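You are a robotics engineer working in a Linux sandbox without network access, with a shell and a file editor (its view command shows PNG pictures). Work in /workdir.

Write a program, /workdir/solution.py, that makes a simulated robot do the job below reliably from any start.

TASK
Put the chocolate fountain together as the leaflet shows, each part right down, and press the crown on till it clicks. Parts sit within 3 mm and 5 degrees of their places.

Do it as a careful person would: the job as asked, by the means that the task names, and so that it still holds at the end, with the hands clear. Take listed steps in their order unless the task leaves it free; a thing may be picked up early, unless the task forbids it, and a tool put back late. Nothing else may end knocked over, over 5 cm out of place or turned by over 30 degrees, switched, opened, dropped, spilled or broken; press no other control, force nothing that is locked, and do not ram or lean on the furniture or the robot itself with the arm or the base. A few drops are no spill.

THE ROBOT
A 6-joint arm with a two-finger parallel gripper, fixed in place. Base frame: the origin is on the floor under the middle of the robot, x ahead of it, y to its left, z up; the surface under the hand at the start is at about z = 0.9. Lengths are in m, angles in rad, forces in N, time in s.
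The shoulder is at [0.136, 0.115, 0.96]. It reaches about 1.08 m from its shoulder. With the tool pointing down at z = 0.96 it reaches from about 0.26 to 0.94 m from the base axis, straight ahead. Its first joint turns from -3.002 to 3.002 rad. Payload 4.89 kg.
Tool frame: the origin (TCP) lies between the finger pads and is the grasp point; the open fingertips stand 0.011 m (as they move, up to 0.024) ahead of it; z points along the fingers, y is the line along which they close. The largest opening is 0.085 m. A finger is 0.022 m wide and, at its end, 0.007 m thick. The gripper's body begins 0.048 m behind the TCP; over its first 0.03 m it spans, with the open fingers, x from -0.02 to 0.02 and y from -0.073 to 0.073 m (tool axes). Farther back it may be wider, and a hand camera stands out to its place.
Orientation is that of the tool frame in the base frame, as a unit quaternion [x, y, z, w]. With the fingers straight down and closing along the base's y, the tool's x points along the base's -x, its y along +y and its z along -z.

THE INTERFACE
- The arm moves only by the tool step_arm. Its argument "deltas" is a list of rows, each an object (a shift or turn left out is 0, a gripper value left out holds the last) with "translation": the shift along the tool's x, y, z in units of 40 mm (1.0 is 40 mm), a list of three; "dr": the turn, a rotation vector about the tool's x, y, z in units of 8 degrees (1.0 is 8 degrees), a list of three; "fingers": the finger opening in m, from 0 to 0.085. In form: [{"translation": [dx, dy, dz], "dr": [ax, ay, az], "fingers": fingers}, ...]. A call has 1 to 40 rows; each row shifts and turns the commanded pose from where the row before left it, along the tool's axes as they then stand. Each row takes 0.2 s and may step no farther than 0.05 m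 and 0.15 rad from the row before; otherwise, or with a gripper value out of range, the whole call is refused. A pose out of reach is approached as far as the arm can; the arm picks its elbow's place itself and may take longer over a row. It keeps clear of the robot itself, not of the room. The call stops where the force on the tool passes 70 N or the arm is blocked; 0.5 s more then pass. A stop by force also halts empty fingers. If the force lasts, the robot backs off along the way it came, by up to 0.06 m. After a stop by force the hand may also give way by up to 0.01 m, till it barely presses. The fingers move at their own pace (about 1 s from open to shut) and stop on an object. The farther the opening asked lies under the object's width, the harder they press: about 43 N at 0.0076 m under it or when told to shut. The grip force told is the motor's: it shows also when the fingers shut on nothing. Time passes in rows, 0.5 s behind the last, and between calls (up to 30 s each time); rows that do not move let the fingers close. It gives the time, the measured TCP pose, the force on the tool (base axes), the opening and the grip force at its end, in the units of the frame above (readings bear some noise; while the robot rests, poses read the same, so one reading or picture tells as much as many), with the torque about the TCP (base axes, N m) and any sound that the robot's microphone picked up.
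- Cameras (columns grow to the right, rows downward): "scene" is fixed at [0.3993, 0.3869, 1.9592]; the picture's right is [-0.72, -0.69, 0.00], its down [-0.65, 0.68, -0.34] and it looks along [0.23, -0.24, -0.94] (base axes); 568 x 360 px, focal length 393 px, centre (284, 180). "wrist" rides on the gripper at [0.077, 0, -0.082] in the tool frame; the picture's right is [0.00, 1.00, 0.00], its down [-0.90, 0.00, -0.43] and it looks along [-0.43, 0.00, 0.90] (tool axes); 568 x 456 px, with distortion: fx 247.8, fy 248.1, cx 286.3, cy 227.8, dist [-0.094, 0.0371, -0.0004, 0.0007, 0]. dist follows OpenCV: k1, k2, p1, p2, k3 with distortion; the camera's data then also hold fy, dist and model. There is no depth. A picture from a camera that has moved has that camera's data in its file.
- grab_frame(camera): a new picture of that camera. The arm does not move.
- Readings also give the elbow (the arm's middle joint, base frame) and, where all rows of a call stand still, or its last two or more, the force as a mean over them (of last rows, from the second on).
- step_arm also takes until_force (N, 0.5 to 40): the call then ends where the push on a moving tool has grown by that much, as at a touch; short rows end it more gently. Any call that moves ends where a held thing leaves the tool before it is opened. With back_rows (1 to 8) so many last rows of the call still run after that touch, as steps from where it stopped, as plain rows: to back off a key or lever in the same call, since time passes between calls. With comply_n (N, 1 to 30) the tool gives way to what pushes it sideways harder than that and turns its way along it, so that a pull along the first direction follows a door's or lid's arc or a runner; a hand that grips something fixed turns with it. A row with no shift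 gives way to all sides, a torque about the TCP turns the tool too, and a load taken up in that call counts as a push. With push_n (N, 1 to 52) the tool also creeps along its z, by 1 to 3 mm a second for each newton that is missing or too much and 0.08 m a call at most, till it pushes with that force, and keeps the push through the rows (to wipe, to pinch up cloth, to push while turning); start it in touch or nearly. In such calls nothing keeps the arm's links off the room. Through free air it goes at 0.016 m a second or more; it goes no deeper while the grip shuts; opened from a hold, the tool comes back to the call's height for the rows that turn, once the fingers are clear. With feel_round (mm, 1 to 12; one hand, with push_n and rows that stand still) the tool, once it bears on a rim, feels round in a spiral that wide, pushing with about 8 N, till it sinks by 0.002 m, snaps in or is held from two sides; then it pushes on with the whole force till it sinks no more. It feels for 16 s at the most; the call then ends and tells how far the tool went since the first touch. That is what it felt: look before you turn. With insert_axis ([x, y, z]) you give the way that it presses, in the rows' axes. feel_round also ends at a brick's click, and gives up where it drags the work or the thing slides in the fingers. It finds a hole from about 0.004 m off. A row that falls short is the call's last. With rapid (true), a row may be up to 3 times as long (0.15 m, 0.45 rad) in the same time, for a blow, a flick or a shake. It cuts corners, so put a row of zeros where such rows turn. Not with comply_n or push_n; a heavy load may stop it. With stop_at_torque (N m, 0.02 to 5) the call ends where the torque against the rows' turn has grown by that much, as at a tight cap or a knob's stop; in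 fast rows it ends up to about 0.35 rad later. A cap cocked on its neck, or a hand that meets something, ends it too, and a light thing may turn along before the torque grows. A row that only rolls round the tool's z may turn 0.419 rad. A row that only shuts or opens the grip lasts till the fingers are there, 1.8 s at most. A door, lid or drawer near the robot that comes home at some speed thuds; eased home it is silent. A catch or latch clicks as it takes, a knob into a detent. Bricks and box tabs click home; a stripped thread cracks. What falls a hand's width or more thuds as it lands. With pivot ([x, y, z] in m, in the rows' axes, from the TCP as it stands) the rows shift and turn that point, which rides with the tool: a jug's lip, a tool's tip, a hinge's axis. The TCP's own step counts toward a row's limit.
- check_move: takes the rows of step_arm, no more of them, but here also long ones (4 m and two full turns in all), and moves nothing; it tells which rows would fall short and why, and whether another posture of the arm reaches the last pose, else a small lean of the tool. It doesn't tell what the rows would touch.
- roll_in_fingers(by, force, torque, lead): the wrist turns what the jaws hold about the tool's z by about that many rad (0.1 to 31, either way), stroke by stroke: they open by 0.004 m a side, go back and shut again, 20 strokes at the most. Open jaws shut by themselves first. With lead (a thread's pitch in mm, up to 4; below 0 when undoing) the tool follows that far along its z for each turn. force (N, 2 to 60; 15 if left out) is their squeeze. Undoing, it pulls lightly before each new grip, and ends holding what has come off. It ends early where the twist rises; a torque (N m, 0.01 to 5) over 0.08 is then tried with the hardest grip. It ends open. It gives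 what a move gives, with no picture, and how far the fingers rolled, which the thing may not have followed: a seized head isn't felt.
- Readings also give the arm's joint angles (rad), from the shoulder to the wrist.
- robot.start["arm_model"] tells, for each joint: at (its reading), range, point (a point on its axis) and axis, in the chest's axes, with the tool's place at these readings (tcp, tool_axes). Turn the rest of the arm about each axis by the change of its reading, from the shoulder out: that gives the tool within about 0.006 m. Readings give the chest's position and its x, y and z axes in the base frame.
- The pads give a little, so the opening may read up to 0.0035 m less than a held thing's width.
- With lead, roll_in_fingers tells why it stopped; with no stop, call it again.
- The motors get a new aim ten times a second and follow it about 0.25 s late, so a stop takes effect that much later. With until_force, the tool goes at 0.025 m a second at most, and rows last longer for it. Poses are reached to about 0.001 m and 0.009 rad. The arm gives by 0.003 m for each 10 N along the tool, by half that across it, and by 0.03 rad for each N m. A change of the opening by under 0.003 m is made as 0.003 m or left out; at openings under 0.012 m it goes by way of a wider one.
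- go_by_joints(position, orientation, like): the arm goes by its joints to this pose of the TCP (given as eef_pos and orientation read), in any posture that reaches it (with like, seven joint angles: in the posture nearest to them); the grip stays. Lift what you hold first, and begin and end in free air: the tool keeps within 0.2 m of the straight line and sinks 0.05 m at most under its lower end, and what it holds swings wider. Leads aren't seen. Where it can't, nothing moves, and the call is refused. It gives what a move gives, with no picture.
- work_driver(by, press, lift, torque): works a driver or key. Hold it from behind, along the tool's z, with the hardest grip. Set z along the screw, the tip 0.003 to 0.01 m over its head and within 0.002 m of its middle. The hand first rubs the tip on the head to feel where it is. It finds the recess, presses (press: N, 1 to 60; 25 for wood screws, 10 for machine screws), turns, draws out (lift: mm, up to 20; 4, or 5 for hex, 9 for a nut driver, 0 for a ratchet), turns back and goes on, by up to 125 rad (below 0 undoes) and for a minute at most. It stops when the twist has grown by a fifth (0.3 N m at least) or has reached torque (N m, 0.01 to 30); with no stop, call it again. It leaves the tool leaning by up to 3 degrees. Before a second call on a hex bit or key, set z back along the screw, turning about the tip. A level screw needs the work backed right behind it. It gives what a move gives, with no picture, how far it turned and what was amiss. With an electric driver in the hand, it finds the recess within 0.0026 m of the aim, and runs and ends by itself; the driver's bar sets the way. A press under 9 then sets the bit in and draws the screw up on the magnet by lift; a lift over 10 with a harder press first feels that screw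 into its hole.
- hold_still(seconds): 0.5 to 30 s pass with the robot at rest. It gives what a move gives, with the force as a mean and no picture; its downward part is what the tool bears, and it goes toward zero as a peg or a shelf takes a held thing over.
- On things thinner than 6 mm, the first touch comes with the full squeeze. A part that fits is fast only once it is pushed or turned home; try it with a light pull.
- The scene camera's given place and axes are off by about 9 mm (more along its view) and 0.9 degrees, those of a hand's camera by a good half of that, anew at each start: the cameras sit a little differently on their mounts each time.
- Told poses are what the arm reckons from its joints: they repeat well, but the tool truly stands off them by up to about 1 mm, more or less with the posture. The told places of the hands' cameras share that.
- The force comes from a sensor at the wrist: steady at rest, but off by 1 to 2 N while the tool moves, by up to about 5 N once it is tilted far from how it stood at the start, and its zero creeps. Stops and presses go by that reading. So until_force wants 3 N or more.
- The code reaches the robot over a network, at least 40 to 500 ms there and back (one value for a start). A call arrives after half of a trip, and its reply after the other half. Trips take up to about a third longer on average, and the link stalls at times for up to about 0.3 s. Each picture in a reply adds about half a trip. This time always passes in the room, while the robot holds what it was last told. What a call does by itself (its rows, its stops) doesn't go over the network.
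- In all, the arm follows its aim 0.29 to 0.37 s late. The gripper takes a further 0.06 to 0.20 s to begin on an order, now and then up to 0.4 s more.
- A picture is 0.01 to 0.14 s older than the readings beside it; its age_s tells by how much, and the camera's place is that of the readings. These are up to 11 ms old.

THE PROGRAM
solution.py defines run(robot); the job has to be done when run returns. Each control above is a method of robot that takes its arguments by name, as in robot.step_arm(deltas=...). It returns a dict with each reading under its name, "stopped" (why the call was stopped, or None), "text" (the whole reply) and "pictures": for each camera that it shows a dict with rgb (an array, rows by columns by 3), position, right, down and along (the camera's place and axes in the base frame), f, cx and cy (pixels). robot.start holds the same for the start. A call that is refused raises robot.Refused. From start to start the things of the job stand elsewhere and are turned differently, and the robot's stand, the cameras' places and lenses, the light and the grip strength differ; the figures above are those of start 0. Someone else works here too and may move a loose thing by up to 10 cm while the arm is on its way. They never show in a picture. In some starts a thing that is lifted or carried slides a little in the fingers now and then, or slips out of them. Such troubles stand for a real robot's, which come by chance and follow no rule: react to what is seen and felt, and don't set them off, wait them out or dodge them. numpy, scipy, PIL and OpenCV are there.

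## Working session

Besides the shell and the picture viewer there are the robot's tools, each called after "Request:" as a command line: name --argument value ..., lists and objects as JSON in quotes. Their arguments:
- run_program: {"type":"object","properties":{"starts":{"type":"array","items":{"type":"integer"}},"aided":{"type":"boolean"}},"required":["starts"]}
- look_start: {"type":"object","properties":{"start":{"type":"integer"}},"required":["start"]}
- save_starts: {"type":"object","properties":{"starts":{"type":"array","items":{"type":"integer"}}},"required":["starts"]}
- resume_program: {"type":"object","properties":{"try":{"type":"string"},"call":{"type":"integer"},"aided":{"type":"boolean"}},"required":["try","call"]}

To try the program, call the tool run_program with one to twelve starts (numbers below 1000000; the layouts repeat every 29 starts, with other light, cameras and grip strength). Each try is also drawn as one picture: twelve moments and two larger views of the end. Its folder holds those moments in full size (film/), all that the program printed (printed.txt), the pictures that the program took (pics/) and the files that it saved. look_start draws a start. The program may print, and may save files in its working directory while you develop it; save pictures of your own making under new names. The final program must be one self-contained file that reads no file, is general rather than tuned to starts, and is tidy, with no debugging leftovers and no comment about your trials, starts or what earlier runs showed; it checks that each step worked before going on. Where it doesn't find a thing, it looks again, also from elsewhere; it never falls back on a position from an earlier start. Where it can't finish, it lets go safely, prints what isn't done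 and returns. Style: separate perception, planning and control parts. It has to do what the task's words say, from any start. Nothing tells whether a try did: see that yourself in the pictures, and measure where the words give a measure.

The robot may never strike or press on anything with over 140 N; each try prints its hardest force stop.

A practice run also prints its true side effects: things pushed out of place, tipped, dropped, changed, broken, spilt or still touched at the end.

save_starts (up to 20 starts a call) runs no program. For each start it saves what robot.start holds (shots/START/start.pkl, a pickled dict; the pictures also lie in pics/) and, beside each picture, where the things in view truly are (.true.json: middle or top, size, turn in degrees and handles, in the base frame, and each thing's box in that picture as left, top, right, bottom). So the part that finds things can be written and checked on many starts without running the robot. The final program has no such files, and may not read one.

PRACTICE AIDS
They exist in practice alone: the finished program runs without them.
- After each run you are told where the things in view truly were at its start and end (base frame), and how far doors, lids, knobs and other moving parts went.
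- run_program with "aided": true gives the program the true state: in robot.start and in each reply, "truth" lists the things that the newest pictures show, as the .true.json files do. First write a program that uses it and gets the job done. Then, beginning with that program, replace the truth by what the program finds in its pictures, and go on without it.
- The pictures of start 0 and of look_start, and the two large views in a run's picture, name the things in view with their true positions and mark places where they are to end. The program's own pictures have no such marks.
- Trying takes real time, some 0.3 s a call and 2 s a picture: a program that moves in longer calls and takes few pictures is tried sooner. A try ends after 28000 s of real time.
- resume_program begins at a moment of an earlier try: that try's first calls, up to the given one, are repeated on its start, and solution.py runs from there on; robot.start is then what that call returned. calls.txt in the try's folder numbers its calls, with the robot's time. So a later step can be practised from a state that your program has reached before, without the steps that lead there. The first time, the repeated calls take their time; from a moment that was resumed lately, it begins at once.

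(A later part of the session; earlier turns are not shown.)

```bash
cd /workdir && cat src/10_models.py src/40_control.py dev/harness.py
```

```text
"""Assemble the chocolate fountain as its leaflet shows.

Every part is a body of revolution.  Its outline is fitted to the edges in the wrist
camera's pictures, grips and paths are planned against a model of the arm, and each
part is lowered onto its place by sight and by feel.  Lengths are in m unless told.
"""
from dataclasses import dataclass, field, replace
from itertools import product

import cv2
import numpy as np
from scipy import ndimage
from scipy.spatial.transform import Rotation

MM = 1e-3
DEG = np.pi / 180
UP = np.array([0.0, 0.0, 1.0])
COUNTER_Z = 0.9
MAT_Z = COUNTER_Z + 8 * MM


class Trouble(Exception):
    """A step did not go as planned."""


# ======================================================================== geometry

def norm(v):
    return np.linalg.norm(v, axis=-1)


def unit(v):
    return v / np.maximum(norm(v), 1e-12)[..., None]


def turn(rotvec):
    return Rotation.from_rotvec(rotvec).as_matrix()


def rotvec_of(matrix):
    return Rotation.from_matrix(matrix).as_rotvec()


def angle_between(a, b):
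    return np.arctan2(norm(np.cross(a, b)), np.dot(a, b))


def shortest_turn(a, b):
    """The smallest rotation that takes direction a to direction b."""
    across = np.cross(a, b)
    if norm(across) < 1e-9:
        across = np.cross(a, np.eye(3)[np.argmin(np.abs(a))])
    return turn(unit(across) * angle_between(a, b))


def heading(azimuth):
    return np.array([np.cos(azimuth), np.sin(azimuth), 0.0])


def across(vector, axis):
    """The part of a vector that lies across an axis."""
    return vector - np.dot(vector, axis) * axis


@dataclass(frozen=True)
class Pose:
    """A place p and axes R (as columns)."""
    p: np.ndarray
    R: np.ndarray

    def shifted(self, by):
        return Pose(self.p + by, self.R)


def tool_axes(azimuth, lean):
    """Fingers down with the camera facing `azimuth`, then leant that way by `lean`.

    A negative lean brings the camera over the grasp point, a positive one lowers it.
    """
    return turn(azimuth * UP) @ turn([0, -lean, 0]) @ np.diag([-1.0, 1.0, -1.0])


# ======================================================================== the parts

class Shape:
    """A body of revolution: a closed profile of (radius, height[, mark]) in mm.

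    Corners and flanks show in a picture where they form an outline.  Marks: 'c' is a
    crease that shows from any side, 'x' a corner and 'f' a flank that is of no use.
    """

    def __init__(self, name, profile, rests=(0,)):
        self.name = name
        self.corners = np.array([p[:2] for p in profile], float) * MM
        self.marks = [p[2] if len(p) > 2 else "" for p in profile]
        self.runs = np.roll(self.corners, -1, axis=0) - self.corners
        self.normals = unit(self.runs)[:, ::-1] * [1, -1]
        self.radius, self.height = self.corners.max(axis=0)
        self.rests = [tilt * DEG for tilt in rests]
        solid = np.zeros((800, 440), np.uint8)
        cv2.fillPoly(solid, [np.int32((self.corners / MM + [0, 110]) * 16)], 1, shift=3)
        self._distance = ((ndimage.distance_transform_edt(1 - solid)
                           - ndimage.distance_transform_edt(solid)) * 0.5 * MM)

    def distance(self, radius, height):
        """How far points lie from the surface; far points read too near."""
        row = np.clip(np.rint((height / MM + 110) * 2), 0, 799).astype(int)
        col = np.clip(np.rint(radius / MM * 2), 0, 439).astype(int)
        return self._distance[row, col]

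    def depth_under_middle(self, tilt):
        """How far the lowest point lies under the middle, at a tilt."""
        radius, height = self.corners.T
        return np.max(radius * np.sin(tilt) - (height - self.height / 2) * np.cos(tilt))

    def hides(self, points, eye):
        """Which points (own axes) this shape hides from the eye."""
        length = norm(eye - points)[:, None]
        ray = (eye - points) / length
        rise = np.where(np.abs(self.runs[:, 1]) < 1e-6, 1e-6, self.runs[:, 1])
        slope = self.runs[:, 0] / rise
        above = points[:, 2:] - self.corners[:, 1]
        r0, r1 = self.corners[:, 0] + slope * above, slope * ray[:, 2:]
        a = (ray[:, :2] ** 2).sum(1, keepdims=True) - r1 ** 2
        b = (ray[:, :2] * points[:, :2]).sum(1, keepdims=True) - r0 * r1
        c = (points[:, :2] ** 2).sum(1, keepdims=True) - r0 ** 2
        meets = b * b > a * c
        root = np.sqrt(np.maximum(b * b - a * c, 0))
        hidden = np.zeros(len(points), bool)
        for sign in (-1, 1):
            t = (-b + sign * root) / np.where(np.abs(a) < 1e-12, 1e-12, a)
            share = (above + t * ray[:, 2:]) / rise
            hidden |= (meets & (t > 0.8 * MM) & (t < length) & (share >= 0) & (share <= 1)).any(1)
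        return hidden

    def edges(self, eye, spacing):
        """Points on the edges that the eye sees and their tangents, in own axes."""
        far, bearing = np.hypot(eye[0], eye[1]), np.arctan2(eye[1], eye[0])
        found = []
        for i, ((radius, height), mark) in enumerate(zip(self.corners, self.marks)):
            before, after = self.normals[i - 1], self.normals[i]
            if radius > 0 and "x" not in mark:
                t = np.linspace(0, 2 * np.pi, max(12, int(2 * np.pi * radius / spacing)), False)
                faces = [n[0] * (far * np.cos(t) - radius) + n[1] * (eye[2] - height) > 0
                         for n in (before, after)]
                convex = before[0] * after[1] > before[1] * after[0]
                t = t[(faces[0] != faces[1]) & convex | faces[0] & faces[1] & ("c" in mark)]
                out = np.stack([np.cos(t + bearing), np.sin(t + bearing), 0 * t], 1)
                normal = unit(before + after)
                found.append((out * radius + height * UP, out[:, [1, 0, 2]] * [-1, 1, 0],
                              out * normal[0] + normal[1] * UP))
            run = self.runs[i]
            if norm(run) > 2.5 * MM and after[0] > 1e-3 and "f" not in mark:
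                cosine = (radius * after[0] - after[1] * (eye[2] - height)) / (after[0] * far + 1e-12)
                if abs(cosine) < 1:
                    count = max(1, int(norm(run) / spacing))
                    along = self.corners[i] + (np.arange(count)[:, None] + 0.5) / count * run
                    for side in (-1, 1):
                        plane = np.array([heading(bearing + side * np.arccos(cosine)), UP])
                        found.append((along @ plane, np.tile(unit(run) @ plane, (count, 1)),
                                      np.tile(after @ plane, (count, 1))))
        points, tangents, normals = (np.concatenate(x) for x in zip(*found))
        seen = ~self.hides(points + normals * 0.1 * MM, eye)
        return points[seen], tangents[seen]


def tier_shape(name, radius, height, bore):
    """A dome under a collar that is 12 mm long and 3 mm thick."""
    collar, dome = bore + 3, height - 11
    arc = [(collar + (radius - collar) * np.cos(t), dome * np.sin(t))
           for t in np.array([12, 30, 50, 70]) * DEG]
    return Shape(name, [(radius - 2, 0, "x"), (radius, 0, "c"), *arc, (collar, dome, "c"),
                        (collar, height - 1.2), (collar - 1.2, height, "x"),
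                        (bore, height, "c"), (bore, dome - 1)], rests=(0, 10, 180))


BASE = Shape("base", [
    (0, 0), (67, 0), (70, 5), (69.3, 16), (65, 38), (58, 66), (54, 70, "c"), (16, 70, "c"),
    (16, 79.5), (13.7, 82), (3.3, 82, "x"), (3.3, 99.7), (2, 101), (0, 101)])
BASIN = Shape("basin", [
    (16.5, 0), (64.5, 0), (87, 32.6), (87, 35, "c"), (84, 35, "x"), (62, 3, "x"), (19.5, 3, "c"),
    (19.5, 16.6), (18.3, 18, "x"), (16.5, 18, "c")], rests=(0, 8))
AUGER = Shape("auger", [
    (0, 0), (8.5, 0), (8.5, 22), (4, 27, "xf"), (4, 28, "xf"), (9.7, 28, "xf"), (9.7, 135, "x"),
    (4, 135, "x"), (4, 152, "c"), (0, 152)], rests=(0, 90))
LOWER_TOWER = Shape("lower tower", [
    (20, 0), (23, 0), (23, 52.6, "x"), (26, 52.6), (26, 55, "c"), (23, 55, "x"), (23, 88.6),
    (21.8, 90, "x"), (20, 90, "c")], rests=(0, 90, 180))
UPPER_TOWER = Shape("upper tower", [
    (12.5, 0), (18.3, 0), (19.5, 1.2), (19.5, 14, "x"), (23, 14, "c"), (23, 22, "c"), (19, 22, "x"),
    (19, 60.8), (17.8, 62, "x"), (16, 62, "x"), (16, 96.8), (14.8, 98, "x"), (12.5, 98, "c")],
    rests=(0, 95, 180))
LARGE_TIER = tier_shape("large tier", 64, 35, 23.5)
MEDIUM_TIER = tier_shape("medium tier", 52, 32, 19.5)
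SMALL_TIER = tier_shape("small tier", 40, 29, 16.5)
CROWN = Shape("crown", [
    (16.5, 0), (19.3, 0), (19.3, 11, "x"), (26, 22, "c"), (23, 22, "c"), (12.5, 13, "c"),
    (12.5, 10), (16.5, 10, "x")], rests=(0, 20, 180, 74))
SHAPES = (BASE, BASIN, LARGE_TIER, MEDIUM_TIER, SMALL_TIER, LOWER_TOWER, UPPER_TOWER, CROWN, AUGER)


@dataclass(frozen=True)
class Body:
    """A shape at a place: the middle of its foot and its axis.

    These are in the base frame, or in the tool's frame for a body that is held.
    """
    shape: Shape
    foot: np.ndarray
    axis: np.ndarray
    held: bool = False

    def at(self, height):
        return self.foot + height * self.axis

    @property
    def middle(self):
        return self.at(self.shape.height / 2)

    @property
    def top(self):
        return self.at(self.shape.height)

    @property
    def tilt(self):
        return angle_between(self.axis, UP)

    @property
    def lies(self):
        return 45 * DEG < self.tilt < 135 * DEG

    def shifted(self, by):
        return replace(self, foot=self.foot + by)

    def in_room(self, tool):
        if not self.held:
            return self
        return Body(self.shape, tool.p + tool.R @ self.foot, tool.R @ self.axis)

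    def in_hand(self, tool):
        return Body(self.shape, (self.foot - tool.p) @ tool.R, self.axis @ tool.R, held=True)

    def distance(self, points):
        offset = points - self.foot
        height = offset @ self.axis
        radius = np.sqrt(np.maximum((offset ** 2).sum(-1) - height ** 2, 0))
        return self.shape.distance(radius, height)


# ======================================================================== the hand

def fingertip(opening):
    """How far the fingertips stand ahead of the TCP; they advance as they close."""
    link = 57 * MM
    return 11 * MM + link * (np.sqrt(1 - (opening / 2 / link - 0.103) ** 2) - 0.767)


def hand_prisms(opening):
    """Convex blocks that cover the gripper: (half width in x, outline in y and z), in mm."""
    y, z = opening / 2 / MM, fingertip(opening) / MM
    blocks = [(11, [(y, z), (y + 7.5, z), (y + 7.5, z - 38), (y, z - 38)]),
              (9, [(y + 7, z - 4), (y + 13, z - 6), (y + 17, z - 40), (y + 7, z - 40)]),
              (15, [(y + 3, z - 38), (y + 27, z - 35), (y + 34, z - 46), (y + 3, z - 50)]),
              (20, [(y + 1, z - 46), (y + 30, z - 46), (70, -66), (6, -80)]),
              (22, [(0, -48), (38, -48), (38, -80), (0, -80)]),
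              (38, [(0, -68), (34, -68), (34, -85), (0, -85)])]
    return [np.array([(x, side * a, b) for x in (-half, half) for a, b in outline]) * MM
            for half, outline in blocks for side in (-1, 1)]


# ======================================================================== control

class Stopped(Trouble):
    """A move ended before its goal."""


class Arm:
    """The robot's controls, in poses of the base frame."""

    def __init__(self, robot, room):
        self.robot, self.room = robot, room
        self.mount = Mount()
        self.held = None
        self.clicks = 0
        self._read(robot.start)
        self.aim = self.tool

    def _read(self, reply):
        self.tool = Pose(np.array(reply["eef_pos"], float), Rotation.from_quat(reply["orientation"]).as_matrix())
        self.force = np.array(reply.get("mean force", reply["contact_force"]), float)
        self.opening = reply["opening"]
        self.clicks += sum(line.startswith("heard") and ("click" in line or "snap" in line)
                           for line in reply["text"].splitlines())

    @property
    def joints(self):
        return self.room.kinematics.solve(self.aim.p, self.aim.R)

    def follow(self, poses, **options):
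        """Step through poses, one a row; gives why the arm stopped early, or None."""
        for first in range(0, len(poses), 40):
            rows = []
            for pose in poses[first:first + 40]:
                rows.append({"translation": ((pose.p - self.aim.p) @ self.aim.R / 0.04).tolist(),
                             "dr": (rotvec_of(self.aim.R.T @ pose.R) / (8 * DEG)).tolist()})
                self.aim = pose
            reply = self.robot.step_arm(deltas=rows, **options)
            self._read(reply)
            if reply["stopped"]:
                self.aim = self.tool
                return reply["stopped"]
        return None

    def line(self, goal, stride=0.02, **options):
        """Move straight to a pose; gives why the arm stopped early, or None."""
        start = self.aim
        twist = rotvec_of(goal.R @ start.R.T)
        count = int(max(norm(goal.p - start.p) / stride, norm(twist) / 0.1)) + 1
        return self.follow([Pose(start.p + k * (goal.p - start.p), turn(k * twist) @ start.R)
                            for k in np.arange(1, count + 1) / count], **options)

    def move(self, goal, stride=0.02, **options):
        """Move straight to a pose that nothing should be in the way of."""
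        why = self.line(goal, stride, **options)
        if why:
            raise Stopped(why)

    def back_off(self, by):
        """Move away from a touch; the robot may stop once as the touch ends."""
        goal = self.aim.shifted(by)
        if self.line(goal, stride=0.01):
            self.move(goal, stride=0.01)

    def travel(self, goal):
        """Go to a pose by a way that keeps clear of the room."""
        route = plan_route(self.room, self.aim, goal, self.opening, self.held)
        joints = np.concatenate([np.linspace(a, b, 200) for a, b in zip(route, route[1:])])
        p, R, _ = self.room.kinematics.place(joints)
        twist = Rotation.from_matrix(R[1:] @ R[:-1].transpose(0, 2, 1)).magnitude()
        rows = np.r_[0, np.cumsum(np.maximum(norm(np.diff(p, axis=0)) / 0.03, twist / 0.1))]
        marks = np.linspace(0, rows[-1], int(rows[-1]) + 2)[1:-1]
        why = self.follow([Pose(p[i], R[i]) for i in np.searchsorted(rows, marks)] + [goal])
        if why:
            raise Stopped(why)
        self.settle(goal)

    def settle(self, goal, within=1.2 * MM):
        """Take out what is left between the pose reached and a goal in free air."""
        if norm(self.tool.p - goal.p) > within or norm(rotvec_of(goal.R @ self.tool.R.T)) > 0.6 * DEG:
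            self.aim = self.tool
            self.move(goal)

    def fingers(self, opening):
        self._read(self.robot.step_arm(deltas=[{"fingers": float(np.clip(opening, 0, 0.085))}]))

    def rest(self, seconds=0.5):
        """Stand still; gives the mean force."""
        self._read(self.robot.hold_still(seconds=seconds))
        return self.force

    def look(self):
        picture = self.robot.grab_frame(camera="wrist")["pictures"]["wrist"]
        return View(picture, self.mount, self.tool, self.opening)

    def look_from_above(self):
        return View(self.robot.grab_frame(camera="scene")["pictures"]["scene"], Mount())


# ---- development harness
import pickle as _pk, time as _time, resource as _res
_real_run = run
LOG = []
_N = [0]
def debug(view, bodies):
    im = np.uint8(np.clip(view.image, 0, 255))[:, :, ::-1].copy()
    im = cv2.resize(im, None, fx=2, fy=2, interpolation=cv2.INTER_CUBIC)
    for b in bodies:
        e = outline(view, b, bodies, 4)
        if not len(e.uv): continue
        off, w = find_edges(view, e, 2)
        for p, o, k in zip(e.uv, off, w):
            cv2.circle(im, tuple(np.int32(((p + .5) * 2 - .5) * 16).tolist()), 16, (0, 255, 0) if k > 0 and abs(o) < .7 else (0, 0, 255), -1, cv2.LINE_AA, 4)
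    cv2.imwrite(f'dbg_{_N[0]:02d}.jpg', im[::-1, ::-1], [cv2.IMWRITE_JPEG_QUALITY, 80])
    _out[-1] += f' #{_N[0]} @{len(LOG)}'
    _N[0] += 1
_NAMES={'base':'fountain base','basin':'fountain basin','crown':'fountain crown'}
def truth_error(body):
    for n, kw, o in LOG[::-1]:
        if n == 'grab_frame':
            for t in o.get('truth') or []:
                if t['name'] == _NAMES.get(body.shape.name, body.shape.name):
                    return f"TRUTH {(body.middle - t['centre']) * 1e3} {body.tilt / DEG:.1f}/{t['tilt']}"
            return ''
class _Spy:
    def __init__(s, r):
        s._r = r; s.start = r.start; s.Refused = r.Refused; s.n = 0
    def __getattr__(s, name):
        f = getattr(s._r, name)
        def g(**kw):
            o = f(**kw); s.n += 1
            d = dict(o)
            d['pictures'] = {c: {k: v for k, v in p.items() if k != 'rgb'} for c, p in o.get('pictures', {}).items()}
            LOG.append((name, kw, d))
            if o.get('stopped') and 'as much as was asked' not in o['stopped']: print(f'{" " * ("left the tool" in o["stopped"])}[call {s.n} stopped: {o["stopped"][:70]}]')
            for l in o.get('text', '').splitlines():
                if l.startswith('heard'): print(f'{" " * ("snap" in l)}[call {s.n} {l}]')
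            return o
        return g
_print = print
_out = []
def print(*a, **k):
    _out.append(' '.join(str(x) for x in a))
    if not _out[-1].startswith(' '): _print(_out[-1][:70] + (f' @{len(LOG)}' if _out[-1].startswith('Trouble') else ''))
def run(robot):
    np.set_printoptions(precision=2, suppress=True, linewidth=200)
    t = _time.process_time()
    try:
        _real_run(_Spy(robot))
    finally:
        _out.append(f'cpu {round(_time.process_time() - t)} rss {_res.getrusage(_res.RUSAGE_SELF).ru_maxrss // 1024}')
        open('dbg.txt', 'w').write('\n'.join(_out) + '\n')
        _pk.dump(({k: v for k, v in robot.start.items() if k != 'pictures'}, LOG), open('log.pkl', 'wb'))
```

```bash
cd /workdir && cat src/30_planning.py
```

```text
# ======================================================================== planning

CAMERA = np.array([0.077, 0.0, -0.082])
CLEAR_SIGHT = unit(np.array([-0.16, 0.0, 1.0]))     # the middle of what the fingers leave in view


class Kinematics:
    """The arm, elbow up; joint angles come as rows of six."""

    def __init__(self, start):
        model = start["arm_model"]
        points, axes = np.array(model["point"]), np.array(model["axis"])
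        self.shoulder = points[0] + start["chest position"]
        self.upper_arm, self.forearm = (
            norm(across(points[j] - points[i], unit(axes[1]))) for i, j in ((1, 3), (3, 4)))
        self.side = (points[5] - points[0]) @ unit(axes[1])
        self.wrist = abs((points[6] - points[5]) @ unit(axes[5]))
        self.hand = (np.array(model["tcp"]) - points[5]) @ unit(axes[6])
        self.low, self.high = np.array(model["range"])[[0, 1, 3, 4, 5, 6]].T
        self.low[[2, 4]], self.high[4] = (0.2, 0.25), np.pi - 0.25

    @staticmethod
    def _plane(swing):
        zero = np.zeros_like(swing)
        return (np.stack([np.cos(swing), np.sin(swing), zero], -1),
                np.stack([-np.sin(swing), np.cos(swing), zero], -1))

    def solve(self, p, R):
        """Joint angles for tool poses; NaN where out of reach."""
        x, z = R[..., 0], R[..., 2]
        centre = p - self.hand * z - self.shoulder
        with np.errstate(invalid="ignore"):
            swing = np.arctan2(centre[..., 1], centre[..., 0]) - np.arcsin(self.side / norm(centre[..., :2]))
            out, left = self._plane(swing)
            link = unit(np.cross(z, left))
            first = centre - self.wrist * link
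            u, v = (first * out).sum(-1), first[..., 2]
            a, b = self.upper_arm, self.forearm
            elbow = np.arccos((u * u + v * v - a * a - b * b) / (2 * a * b))
            lift = np.arctan2(u, v) - np.arctan2(b * np.sin(elbow), a + b * np.cos(elbow))
            pitch = np.arctan2(-link[..., 2], (link * out).sum(-1))
            roll = np.arctan2((np.cross(-link, x) * z).sum(-1), -(link * x).sum(-1))
            bend = np.arccos((z * left).sum(-1))
        return np.stack([swing, lift, elbow, lift + elbow - pitch, bend, roll], -1)

    def slack(self, joints):
        """How far the nearest joint is from its end; negative where out of reach."""
        return np.nan_to_num(np.minimum(joints - self.low, self.high - joints).min(-1), nan=-1)

    def place(self, joints):
        """The tool's place and axes, and the elbow and wrist joints' places."""
        swing, lift, elbow, wrist, bend, roll = (joints[..., i, None] for i in range(6))
        out, left = self._plane(swing[..., 0])
        at_elbow = self.shoulder + self.upper_arm * (np.sin(lift) * out + np.cos(lift) * UP)
        first = at_elbow + self.forearm * (np.sin(lift + elbow) * out + np.cos(lift + elbow) * UP)
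        pitch = lift + elbow - wrist
        link = np.cos(pitch) * out - np.sin(pitch) * UP
        second = first + self.side * left
        centre = second + self.wrist * link
        z = np.cos(bend) * left + np.sin(bend) * np.cross(left, link)
        x = -np.cos(roll) * link - np.sin(roll) * np.cross(z, link)
        R = np.stack([x, np.cross(z, x), z], -1)
        return centre + self.hand * z, R, (at_elbow, first, second, centre)


def hand_balls(opening):
    """Balls (x, y, z, radius in the tool frame) that cover the pads, and the rest of the hand."""
    y, z = opening / 2 / MM, fingertip(opening) / MM
    pads = [(x, y + 3.5, z - back, 3.5) for x in (-8.5, 0, 8.5) for back in (2.5, 10, 18, 26, 34)]
    pads += [(x, y + 9, z - back, 5.5) for x in (-4, 4) for back in (11, 21, 31)]
    links = [(x, y + side, z - back, 9) for x in (-6, 6) for side, back in ((11, 42), (22, 43))]
    links += [(x, y + 10 + (5 - y) * k, z - 54 - (26 + z - 54 + 30) * k, 9)
              for x in (-11, 11) for k in (0, 0.33, 0.67)]
    links += [(0, y + 24 + (34 - y) * k, z - 45 - (z + 20) * k, 15) for k in (0.35, 0.7, 1)]
    links += [(x, side, -58, 10) for x in (-11, 11) for side in (8, 26)] + [(0, 30, -80, 24)]
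    body = [(0, 0, -100, 41), (0, 0, -135, 44), (0, 0, -170, 44), (0, 0, -205, 44),
            (80, 0, -97, 27), (58, 0, -118, 20)]

    def mirrored(balls):
        return balls + [(a, -b, c, r) for a, b, c, r in balls]
    return np.array(mirrored(pads)) * MM, np.array(mirrored(links) + body) * MM


def body_balls(body, radius=5 * MM):
    """Balls that line the outside of a body."""
    shape, axes = body.shape, shortest_turn(UP, body.axis)
    hull = cv2.convexHull(np.float32(np.r_[shape.corners, shape.corners * [-1, 1]]))[:, 0]
    rings = [a + (b - a) * k for a, b in zip(hull, np.roll(hull, -1, 0)) if min(a[0], b[0]) > 0
             for k in np.linspace(0, 1, 2 + int(norm(b - a) / 0.02))]
    rings = np.unique(np.round(np.array(rings) / (2 * MM)), axis=0) * 2 * MM
    points = np.array([max(r - radius, 0) * heading(t) + np.clip(h, radius, shape.height - radius) * UP
                       for r, h in rings for t in np.linspace(0, 2 * np.pi, 5 + int(r / (5 * MM)), False)])
    return np.c_[body.foot + points @ axes.T, np.full(len(points), radius)]


@dataclass
class Room:
    """What the hand has to keep clear of."""
    kinematics: Kinematics
    mat: Mat = None
    bodies: dict = field(default_factory=dict)
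    unsure: bool = True     # a part may stand anywhere
    peg: np.ndarray = None  # where the auger stood on the mat

    def without(self, shape):
        return replace(self, bodies={s: body for s, body in self.bodies.items() if s is not shape})

    def _fixed_distance(self, points):
        """To the counter, and to the space behind and beside the mat where other things stand."""
        z = points[..., 2]
        if self.mat is None:
            return z - (COUNTER_Z + 0.2)
        x, y = np.moveaxis(self.mat.local(points), -1, 0)
        (deep, wide), side = self.mat.half, np.abs(y)
        blocks = [(np.maximum(np.abs(x) - deep, side - wide), MAT_Z),
                  (deep + 0.012 + 0.2 * (z - COUNTER_Z) - x, COUNTER_Z + 0.3),
                  (np.maximum(wide + 0.1 - side, -deep - 0.1 - x), COUNTER_Z + 0.12),
                  (np.maximum(wide + 0.25 - side, -deep - 0.1 - x), COUNTER_Z + 0.45)]
        if self.unsure:
            blocks.append((-deep - 0.25 - x, MAT_Z + AUGER.height))
        distance = z - COUNTER_Z
        for beside, top in blocks:
            outside = np.hypot(np.maximum(beside, 0), np.maximum(z - top, 0))
            distance = np.minimum(distance, outside + np.minimum(np.maximum(beside, z - top), 0))
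        return distance

    def gap(self, points, radii, without=(), fixed=True):
        """The smallest gap between balls (..., n, 3) and the room."""
        distance = self._fixed_distance(points) if fixed else np.full(points.shape[:-1], 1.0)
        for shape, body in self.bodies.items():
            if shape not in without:
                distance = np.minimum(distance, body.distance(points))
        return (distance - radii).min(-1)

    def arm_gap(self, joints):
        """The gap between the arm's links and the room, or the hand."""
        p, R, (elbow, first, second, centre) = self.kinematics.place(joints)
        forearm = np.stack([elbow + (first - elbow) * k for k in np.linspace(0, 1, 9)], -2)
        wrist = np.stack([(first + second) / 2, second, second + 0.25 * (second - centre),
                          (second + centre) / 2, centre, centre - 0.02 * R[..., 2]], -2)
        gap = np.minimum(self.gap(forearm, np.linspace(0.06, 0.048, 9)), self.gap(wrist, 0.048))
        hand = carried(np.array([[0.08, 0, -0.1], [0, 0.06, -0.06], [0, -0.06, -0.06], [0, 0, 0]]), p, R)
        return np.minimum(gap, norm(hand[..., None, :] - forearm[..., None, :, :]).min((-1, -2)) - 0.09)


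def carried(points, p, R):
    """Points of the tool frame in the base frame, for each of many tool poses."""
    return p[..., None, :] + points[:, :3] @ np.swapaxes(R, -1, -2)


@dataclass(frozen=True)
class Step:
    """One picture of the leaflet."""
    shape: Shape
    onto: Shape
    seat: float         # height of its foot over the foot of the part that it sits on
    sleeve: float       # length of the close fit


LEAFLET = tuple(Step(shape, onto, seat * MM, sleeve * MM) for shape, onto, seat, sleeve in (
    (BASIN, BASE, 70, 12), (AUGER, BASE, 82, 19), (LOWER_TOWER, BASIN, 3, 15),
    (LARGE_TIER, LOWER_TOWER, 32, 35), (UPPER_TOWER, LOWER_TOWER, 76, 14),
    (MEDIUM_TIER, UPPER_TOWER, 2, 40), (SMALL_TIER, UPPER_TOWER, 45, 36), (CROWN, UPPER_TOWER, 88, 10)))


@dataclass(frozen=True)
class Grip:
    """Where the fingers take a part across its axis."""
    shape: Shape
    width: float
    low: float          # height of the fingers' lowest corner over the end that it stands on
    lean: float         # the lean of the hand that suits it best
    inverted: bool      # for a part that stands on its head

    @property
    def pinch(self):
        """The height over the part's foot at which the pads bear."""
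        return self.shape.height - self.low - 5 * MM if self.inverted else self.low + 5 * MM

    @property
    def open_width(self):
        return self.width + 16 * MM

    def held(self, lean, back=0.0):
        """The part in the tool's frame, with the hand leant against its axis and drawn back."""
        sign = 1 if lean >= 0 else -1
        R = tool_axes(0, lean)
        ahead = np.interp(abs(lean) / DEG, [0, 20, 35, 50, 90], [-11, -6, -1, 2.5, 12]) * MM - back
        corner = np.array([sign * ahead, 0, self.low])
        tool = Pose(corner - R @ [sign * 11 * MM, 0, fingertip(self.width)], R)
        foot, axis = (self.shape.height * UP, -UP) if self.inverted else (np.zeros(3), UP)
        return Body(self.shape, foot, axis).in_hand(tool)


GRIPS = {(shape, inverted): Grip(shape, width * MM, low * MM, lean * DEG, inverted)
         for shape, width, low, lean, inverted in (
    (BASE, 32, 72, 0, False), (BASIN, 39, 5.5, -40, False), (AUGER, 19.4, 98, 15, False),
    (LOWER_TOWER, 46, 63, -50, False), (LOWER_TOWER, 46, 55, -65, True),
    (UPPER_TOWER, 32, 65, -40, False), (UPPER_TOWER, 39, 86, -65, True),
    (LARGE_TIER, 53, 25, -50, False), (MEDIUM_TIER, 45, 22, -50, False), (SMALL_TIER, 39, 19, -45, False),
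    (CROWN, 52, 6, -35, False), (CROWN, 38.6, 12.5, -65, True))}
AZIMUTHS = np.arange(24) * 15 * DEG
PRESS_OPENING = 40 * MM     # puts the fingertips on the crown's rim


def grip_for(body):
    grip = GRIPS.get((body.shape, bool(body.tilt > 135 * DEG)))
    if grip is None:
        raise Trouble(f"the {body.shape.name} lies upside down")
    return grip


def tool_poses(held, goal, azimuths=AZIMUTHS):
    """Tool poses that bring a held body to a goal, all round the goal's axis."""
    R = turn(azimuths[:, None] * goal.axis) @ shortest_turn(held.axis, goal.axis)
    return goal.foot - R @ held.foot, R


def nearest_tool_pose(tool, held, goal):
    """The tool pose that brings a held body to a goal with the least turn."""
    R = shortest_turn(tool.R @ held.axis, goal.axis) @ tool.R
    return Pose(goal.foot - R @ held.foot, R)


def stroke_cost(room, p, R, shifts, opening, touched):
    """How poor straight strokes from tool poses are; infinite where they cannot be made.

    The pads may come close to the shapes in `touched`, and to what those rest on.
    """
    p = p[:, None] + np.asarray(shifts)
    R = np.broadcast_to(R[:, None], p.shape + (3,))
    joints = room.kinematics.solve(p, R)
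    slack = room.kinematics.slack(joints).min(1)
    cost = np.full(len(p), np.inf)
    ok = (slack > 0.06) & (np.ptp(np.nan_to_num(joints[..., 5]), axis=1) < 1.5)
    if ok.any():
        p, R, (pads, rest) = p[ok], R[ok], hand_balls(opening)
        pad_gap = room.gap(carried(pads, p, R), pads[:, 3], without=touched).min(1)
        hand_gap = room.gap(carried(rest, p, R), rest[:, 3]).min(1)
        arm_gap = room.arm_gap(joints[ok]).min(1)
        cost[ok] = np.where(
            (pad_gap > 1.5 * MM) & (hand_gap > 3 * MM) & (arm_gap > 12 * MM),
            sum(4 * np.maximum(1 - have / want, 0) ** 2 for have, want in (
                (pad_gap, 10 * MM), (hand_gap, 18 * MM), (arm_gap, 50 * MM), (slack[ok], 0.4))),
            np.inf)
    return cost, joints[:, 0]


def hover_over(grip, body):
    """The shift from a grip to where the open hand is clear of the part."""
    if body.lies:
        return (body.shape.radius + 45 * MM) * UP
    return (body.shape.height - grip.low + 25 * MM) * body.axis * np.sign(body.axis[2])


def passing_height(room, body, stack):
    """How far a body has to rise for its foot to come level with the top of the stack."""
    return max((room.bodies[shape].top - body.foot) @ room.bodies[BASE].axis for shape in stack)


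def sighting_height(room, step, goal, stack):
    """How far over its seat a part is brought in: well clear, with the stack in view through it."""
    return max(passing_height(room, goal, stack) + 30 * MM, step.sleeve + 42 * MM)


def plan_placing(room, grip, held, goal, rise, joints):
    """The best tool pose for setting a held part on a goal from `rise` above: (cost, pose)."""
    p, R = tool_poses(held, goal)
    shifts = np.linspace(0, rise + 5 * MM, 2 + int(rise / 0.025))[:, None] * goal.axis
    cost, ends = stroke_cost(room.without(grip.shape), p, R, shifts, grip.open_width, ())
    cost = cost + 0.1 * np.nan_to_num(np.abs(ends - joints).sum(-1))
    best = np.argmin(cost)
    return cost[best], Pose(p[best], R[best])


def plan_grip(room, grip, joints, shunned, placing_cost):
    """The way to grip a part that suits where it is and where it is to go: (held body, tool pose) or None."""
    body = room.bodies[grip.shape]
    shifts = np.linspace(0, 1, 4)[:, None] * hover_over(grip, body)
    backs = (0, 4 * MM, 8 * MM) if body.lies else (0,)
    least, best = np.inf, None
    for lean, back in product(sorted(np.arange(-75, 76, 5) * DEG, key=lambda a: abs(a - grip.lean)), backs):
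        misfit = ((lean - grip.lean) / (20 * DEG)) ** 2
        misfit = min(misfit, 3 + 0.3 * np.sqrt(misfit)) + back / (6 * MM)
        if misfit > least:
            continue
        held = grip.held(lean, back)
        p, R = tool_poses(held, body)
        cost, starts = stroke_cost(room, p, R, shifts, grip.open_width, (grip.shape,))
        cost = cost + misfit + 0.05 * np.nan_to_num(np.abs(starts - joints).sum(-1))
        for pose in shunned:
            cost[(R * pose.R).sum((1, 2)) > 1 + 2 * np.cos(25 * DEG)] += 5
        for i in np.argsort(cost)[:3]:
            if cost[i] < least and (total := cost[i] + placing_cost(held, starts[i])) < least:
                least, best = total, (held, Pose(p[i], R[i]))
    return best


def _clearance(room, shape, spots):
    """How far from other things a part would stand at some spots (x, y)."""
    gaps = [norm(spots - body.at(height)[:2]) - body.shape.radius
            for body in room.bodies.values() if body.shape is not shape
            for height in np.linspace(0, body.shape.height, 4)]
    if room.peg is not None:
        gaps.append(norm(spots - room.peg[:2]) - 5 * MM)
    return np.min(gaps, axis=0) - shape.radius


def plan_footing(room):
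    """A place close by where the base would stand flat on the mat, or None."""
    shifts = np.array([far * heading(azimuth)[:2] for far, azimuth in product((0.022, 0.03, 0.038), AZIMUTHS)])
    spots = room.bodies[BASE].middle[:2] + shifts
    inset = room.mat.inset(spots) * (_clearance(room, BASE, spots) > 6 * MM)
    return Body(BASE, np.append(spots[np.argmax(inset)], MAT_Z), UP) if inset.max() > 20 * MM else None


def plan_parking(room, grip, held, tool, joints):
    """The tool pose that sets a held part on a free place of the mat, as upright as can be."""
    shape = grip.shape
    spots = np.array([room.mat.point(x, y)[:2]
                      for x, y in product(np.arange(-0.1, 0.09, 0.03), np.arange(-0.33, 0.34, 0.03))])
    clearance = _clearance(room, shape, spots)
    merit = np.minimum(clearance, 0.1) - 0.1 * norm(spots - tool.p[:2])
    spots = [spots[i] for i in np.argsort(-merit)[:12] if clearance[i] > 5 * MM]
    upright = np.arctan2(-held.axis[0], -held.axis[2])
    for lean in sorted([upright, *np.arange(-70, 41, 5) * DEG], key=lambda a: -np.cos(a - upright)):
        R = np.array([tool_axes(azimuth, lean) for azimuth in AZIMUTHS])
        height = MAT_Z + shape.depth_under_middle(angle_between(R[0] @ held.axis, UP))
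        for spot in spots:
            p = np.append(spot, height) - R @ held.middle
            cost, ends = stroke_cost(room.without(shape), p, R, np.outer([0, 0.03, 0.06], UP), grip.open_width, ())
            if np.isfinite(cost).any():
                best = np.argmin(cost + 0.1 * np.nan_to_num(np.abs(ends - joints).sum(-1)))
                return Pose(p[best], R[best])
    raise Trouble(f"there is no room to put the {shape.name} down")


def plan_press(room, crown, joints):
    """A tool pose, as upright as the reach allows, with both fingertips on the crown's rim."""
    for lean in np.arange(0, 46, 5) * DEG:
        R = tool_axes(0, lean)
        edge = np.array([11 * MM if lean else 0, 0, fingertip(PRESS_OPENING)])
        p, R = tool_poses(Body(CROWN, np.zeros(3), UP).in_hand(Pose(CROWN.height * UP - R @ edge, R)), crown)
        cost, ends = stroke_cost(room, p, R, [np.zeros(3), 0.03 * crown.axis], PRESS_OPENING, (CROWN,))
        if cost.min() < 1:
            best = np.argmin(cost + 0.1 * np.nan_to_num(np.abs(ends - joints).sum(-1)))
            return Pose(p[best], R[best])
    raise Trouble("the crown is out of reach")


def moving_balls(opening, held):
    balls = list(hand_balls(opening))
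    return np.concatenate(balls + ([] if held is None else [body_balls(held)]))


def plan_lift(room, tool, opening, held, height):
    """A shift that raises a held part out from among its neighbours."""
    balls = moving_balls(opening, held)
    slants = () if held.shape is AUGER else (0.2, 0.5)      # the auger stands on a peg
    ways = [UP] + [UP + slant * heading(a) for slant in slants for a in AZIMUTHS[::2]]
    p = tool.p + np.array(ways)[:, None] * np.linspace(0.2, 1, 6)[:, None] * height
    R = np.broadcast_to(tool.R, p.shape + (3,))
    gap = room.gap(carried(balls, p, R), balls[:, 3], without=(held.shape,), fixed=False).min(1)
    merit = np.minimum(gap, 15 * MM) - 5 * MM * norm(np.array(ways)[:, :2])
    merit -= room.kinematics.slack(room.kinematics.solve(p, R)).min(1) < 0.02
    return ways[np.argmax(merit)] * height


def plan_route(room, start, goal, opening, held=None):
    """Joint angles to pass through, in straight lines, from one tool pose to another."""
    kinematics, balls = room.kinematics, moving_balls(opening, held)
    without = () if held is None else (held.shape,)

    def gaps(joints):
        p, R, _ = kinematics.place(joints)
        return np.minimum(room.gap(carried(balls, p, R), balls[:, 3], without), room.arm_gap(joints) - 5 * MM), p

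    def detours(pose):
        inward = -unit(pose.p * [1, 1, 0])
        shifts = [rise * UP + back * inward for back in (0, 0.08, 0.2, 0.35) for rise in (0, 0.05, 0.11, 0.18, 0.27)]
        joints = kinematics.solve(pose.p + np.array(shifts), np.tile(pose.R, (len(shifts), 1, 1)))
        return joints[(kinematics.slack(joints) > 0.02) | (np.arange(len(shifts)) == 0)]

    leaving, arriving = detours(start), detours(goal)
    ends = np.array([leaving[0], arriving[0]])
    if np.isnan(ends).any():
        raise Trouble("a pose is out of reach")
    end_gaps, end_places = gaps(ends)
    shortfalls = {}

    def shortfall(a, b):
        """By how much a leg comes closer to things than it should; its ends may lie close."""
        key = a.tobytes() + b.tobytes()
        if key not in shortfalls:
            gap, p = gaps(np.linspace(a, b, 2 + int(travel(a, b) / 0.015)))
            near_ends = end_gaps - 2 * MM + 0.15 * norm(p[:, None] - end_places)
            shortfalls[key] = max(0.0, np.max(np.minimum(near_ends.min(1), 30 * MM) - gap))
        return shortfalls[key]

    def travel(a, b):
        return np.abs(b - a) @ [0.8, 0.7, 0.4, 0.25, 0.25, 0.1]

    routes = [(ends[0], a, b, ends[1]) for a, b in product(leaving, arriving)]
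    routes.sort(key=lambda route: sum(map(travel, route, route[1:])))
    best = (np.inf, None)
    for route in routes:
        worst = max(shortfall(*route[:2]), shortfall(*route[2:]))
        if worst < best[0]:
            best = min(best, (max(worst, shortfall(*route[1:3])), route), key=lambda item: item[0])
        if best[0] == 0:
            break
    if best[0] > 12 * MM:
        raise Trouble("there is no clear way for the arm")
    return best[1]


def plan_sight(room, target, distance, azimuth, lean, opening):
    """A clear tool pose that looks at a point from about the way asked, or None."""
    options = np.array(list(product((1, 1.2, 1.45), np.arange(-4, 5) * 15 * DEG, np.arange(-3, 4) * 10 * DEG)))
    R = np.array([tool_axes(azimuth + a, lean + b) for _, a, b in options])
    p = target - R @ CAMERA - options[:, :1] * distance * (R @ CLEAR_SIGHT)
    cost, _ = stroke_cost(room, p, R, [np.zeros(3)], opening, ())
    cost = 3 * cost + np.abs(options - [1, 0, 0]) @ [2.5, 1, 2]
    best = np.argmin(cost)
    return Pose(p[best], R[best]) if np.isfinite(cost[best]) else None
```

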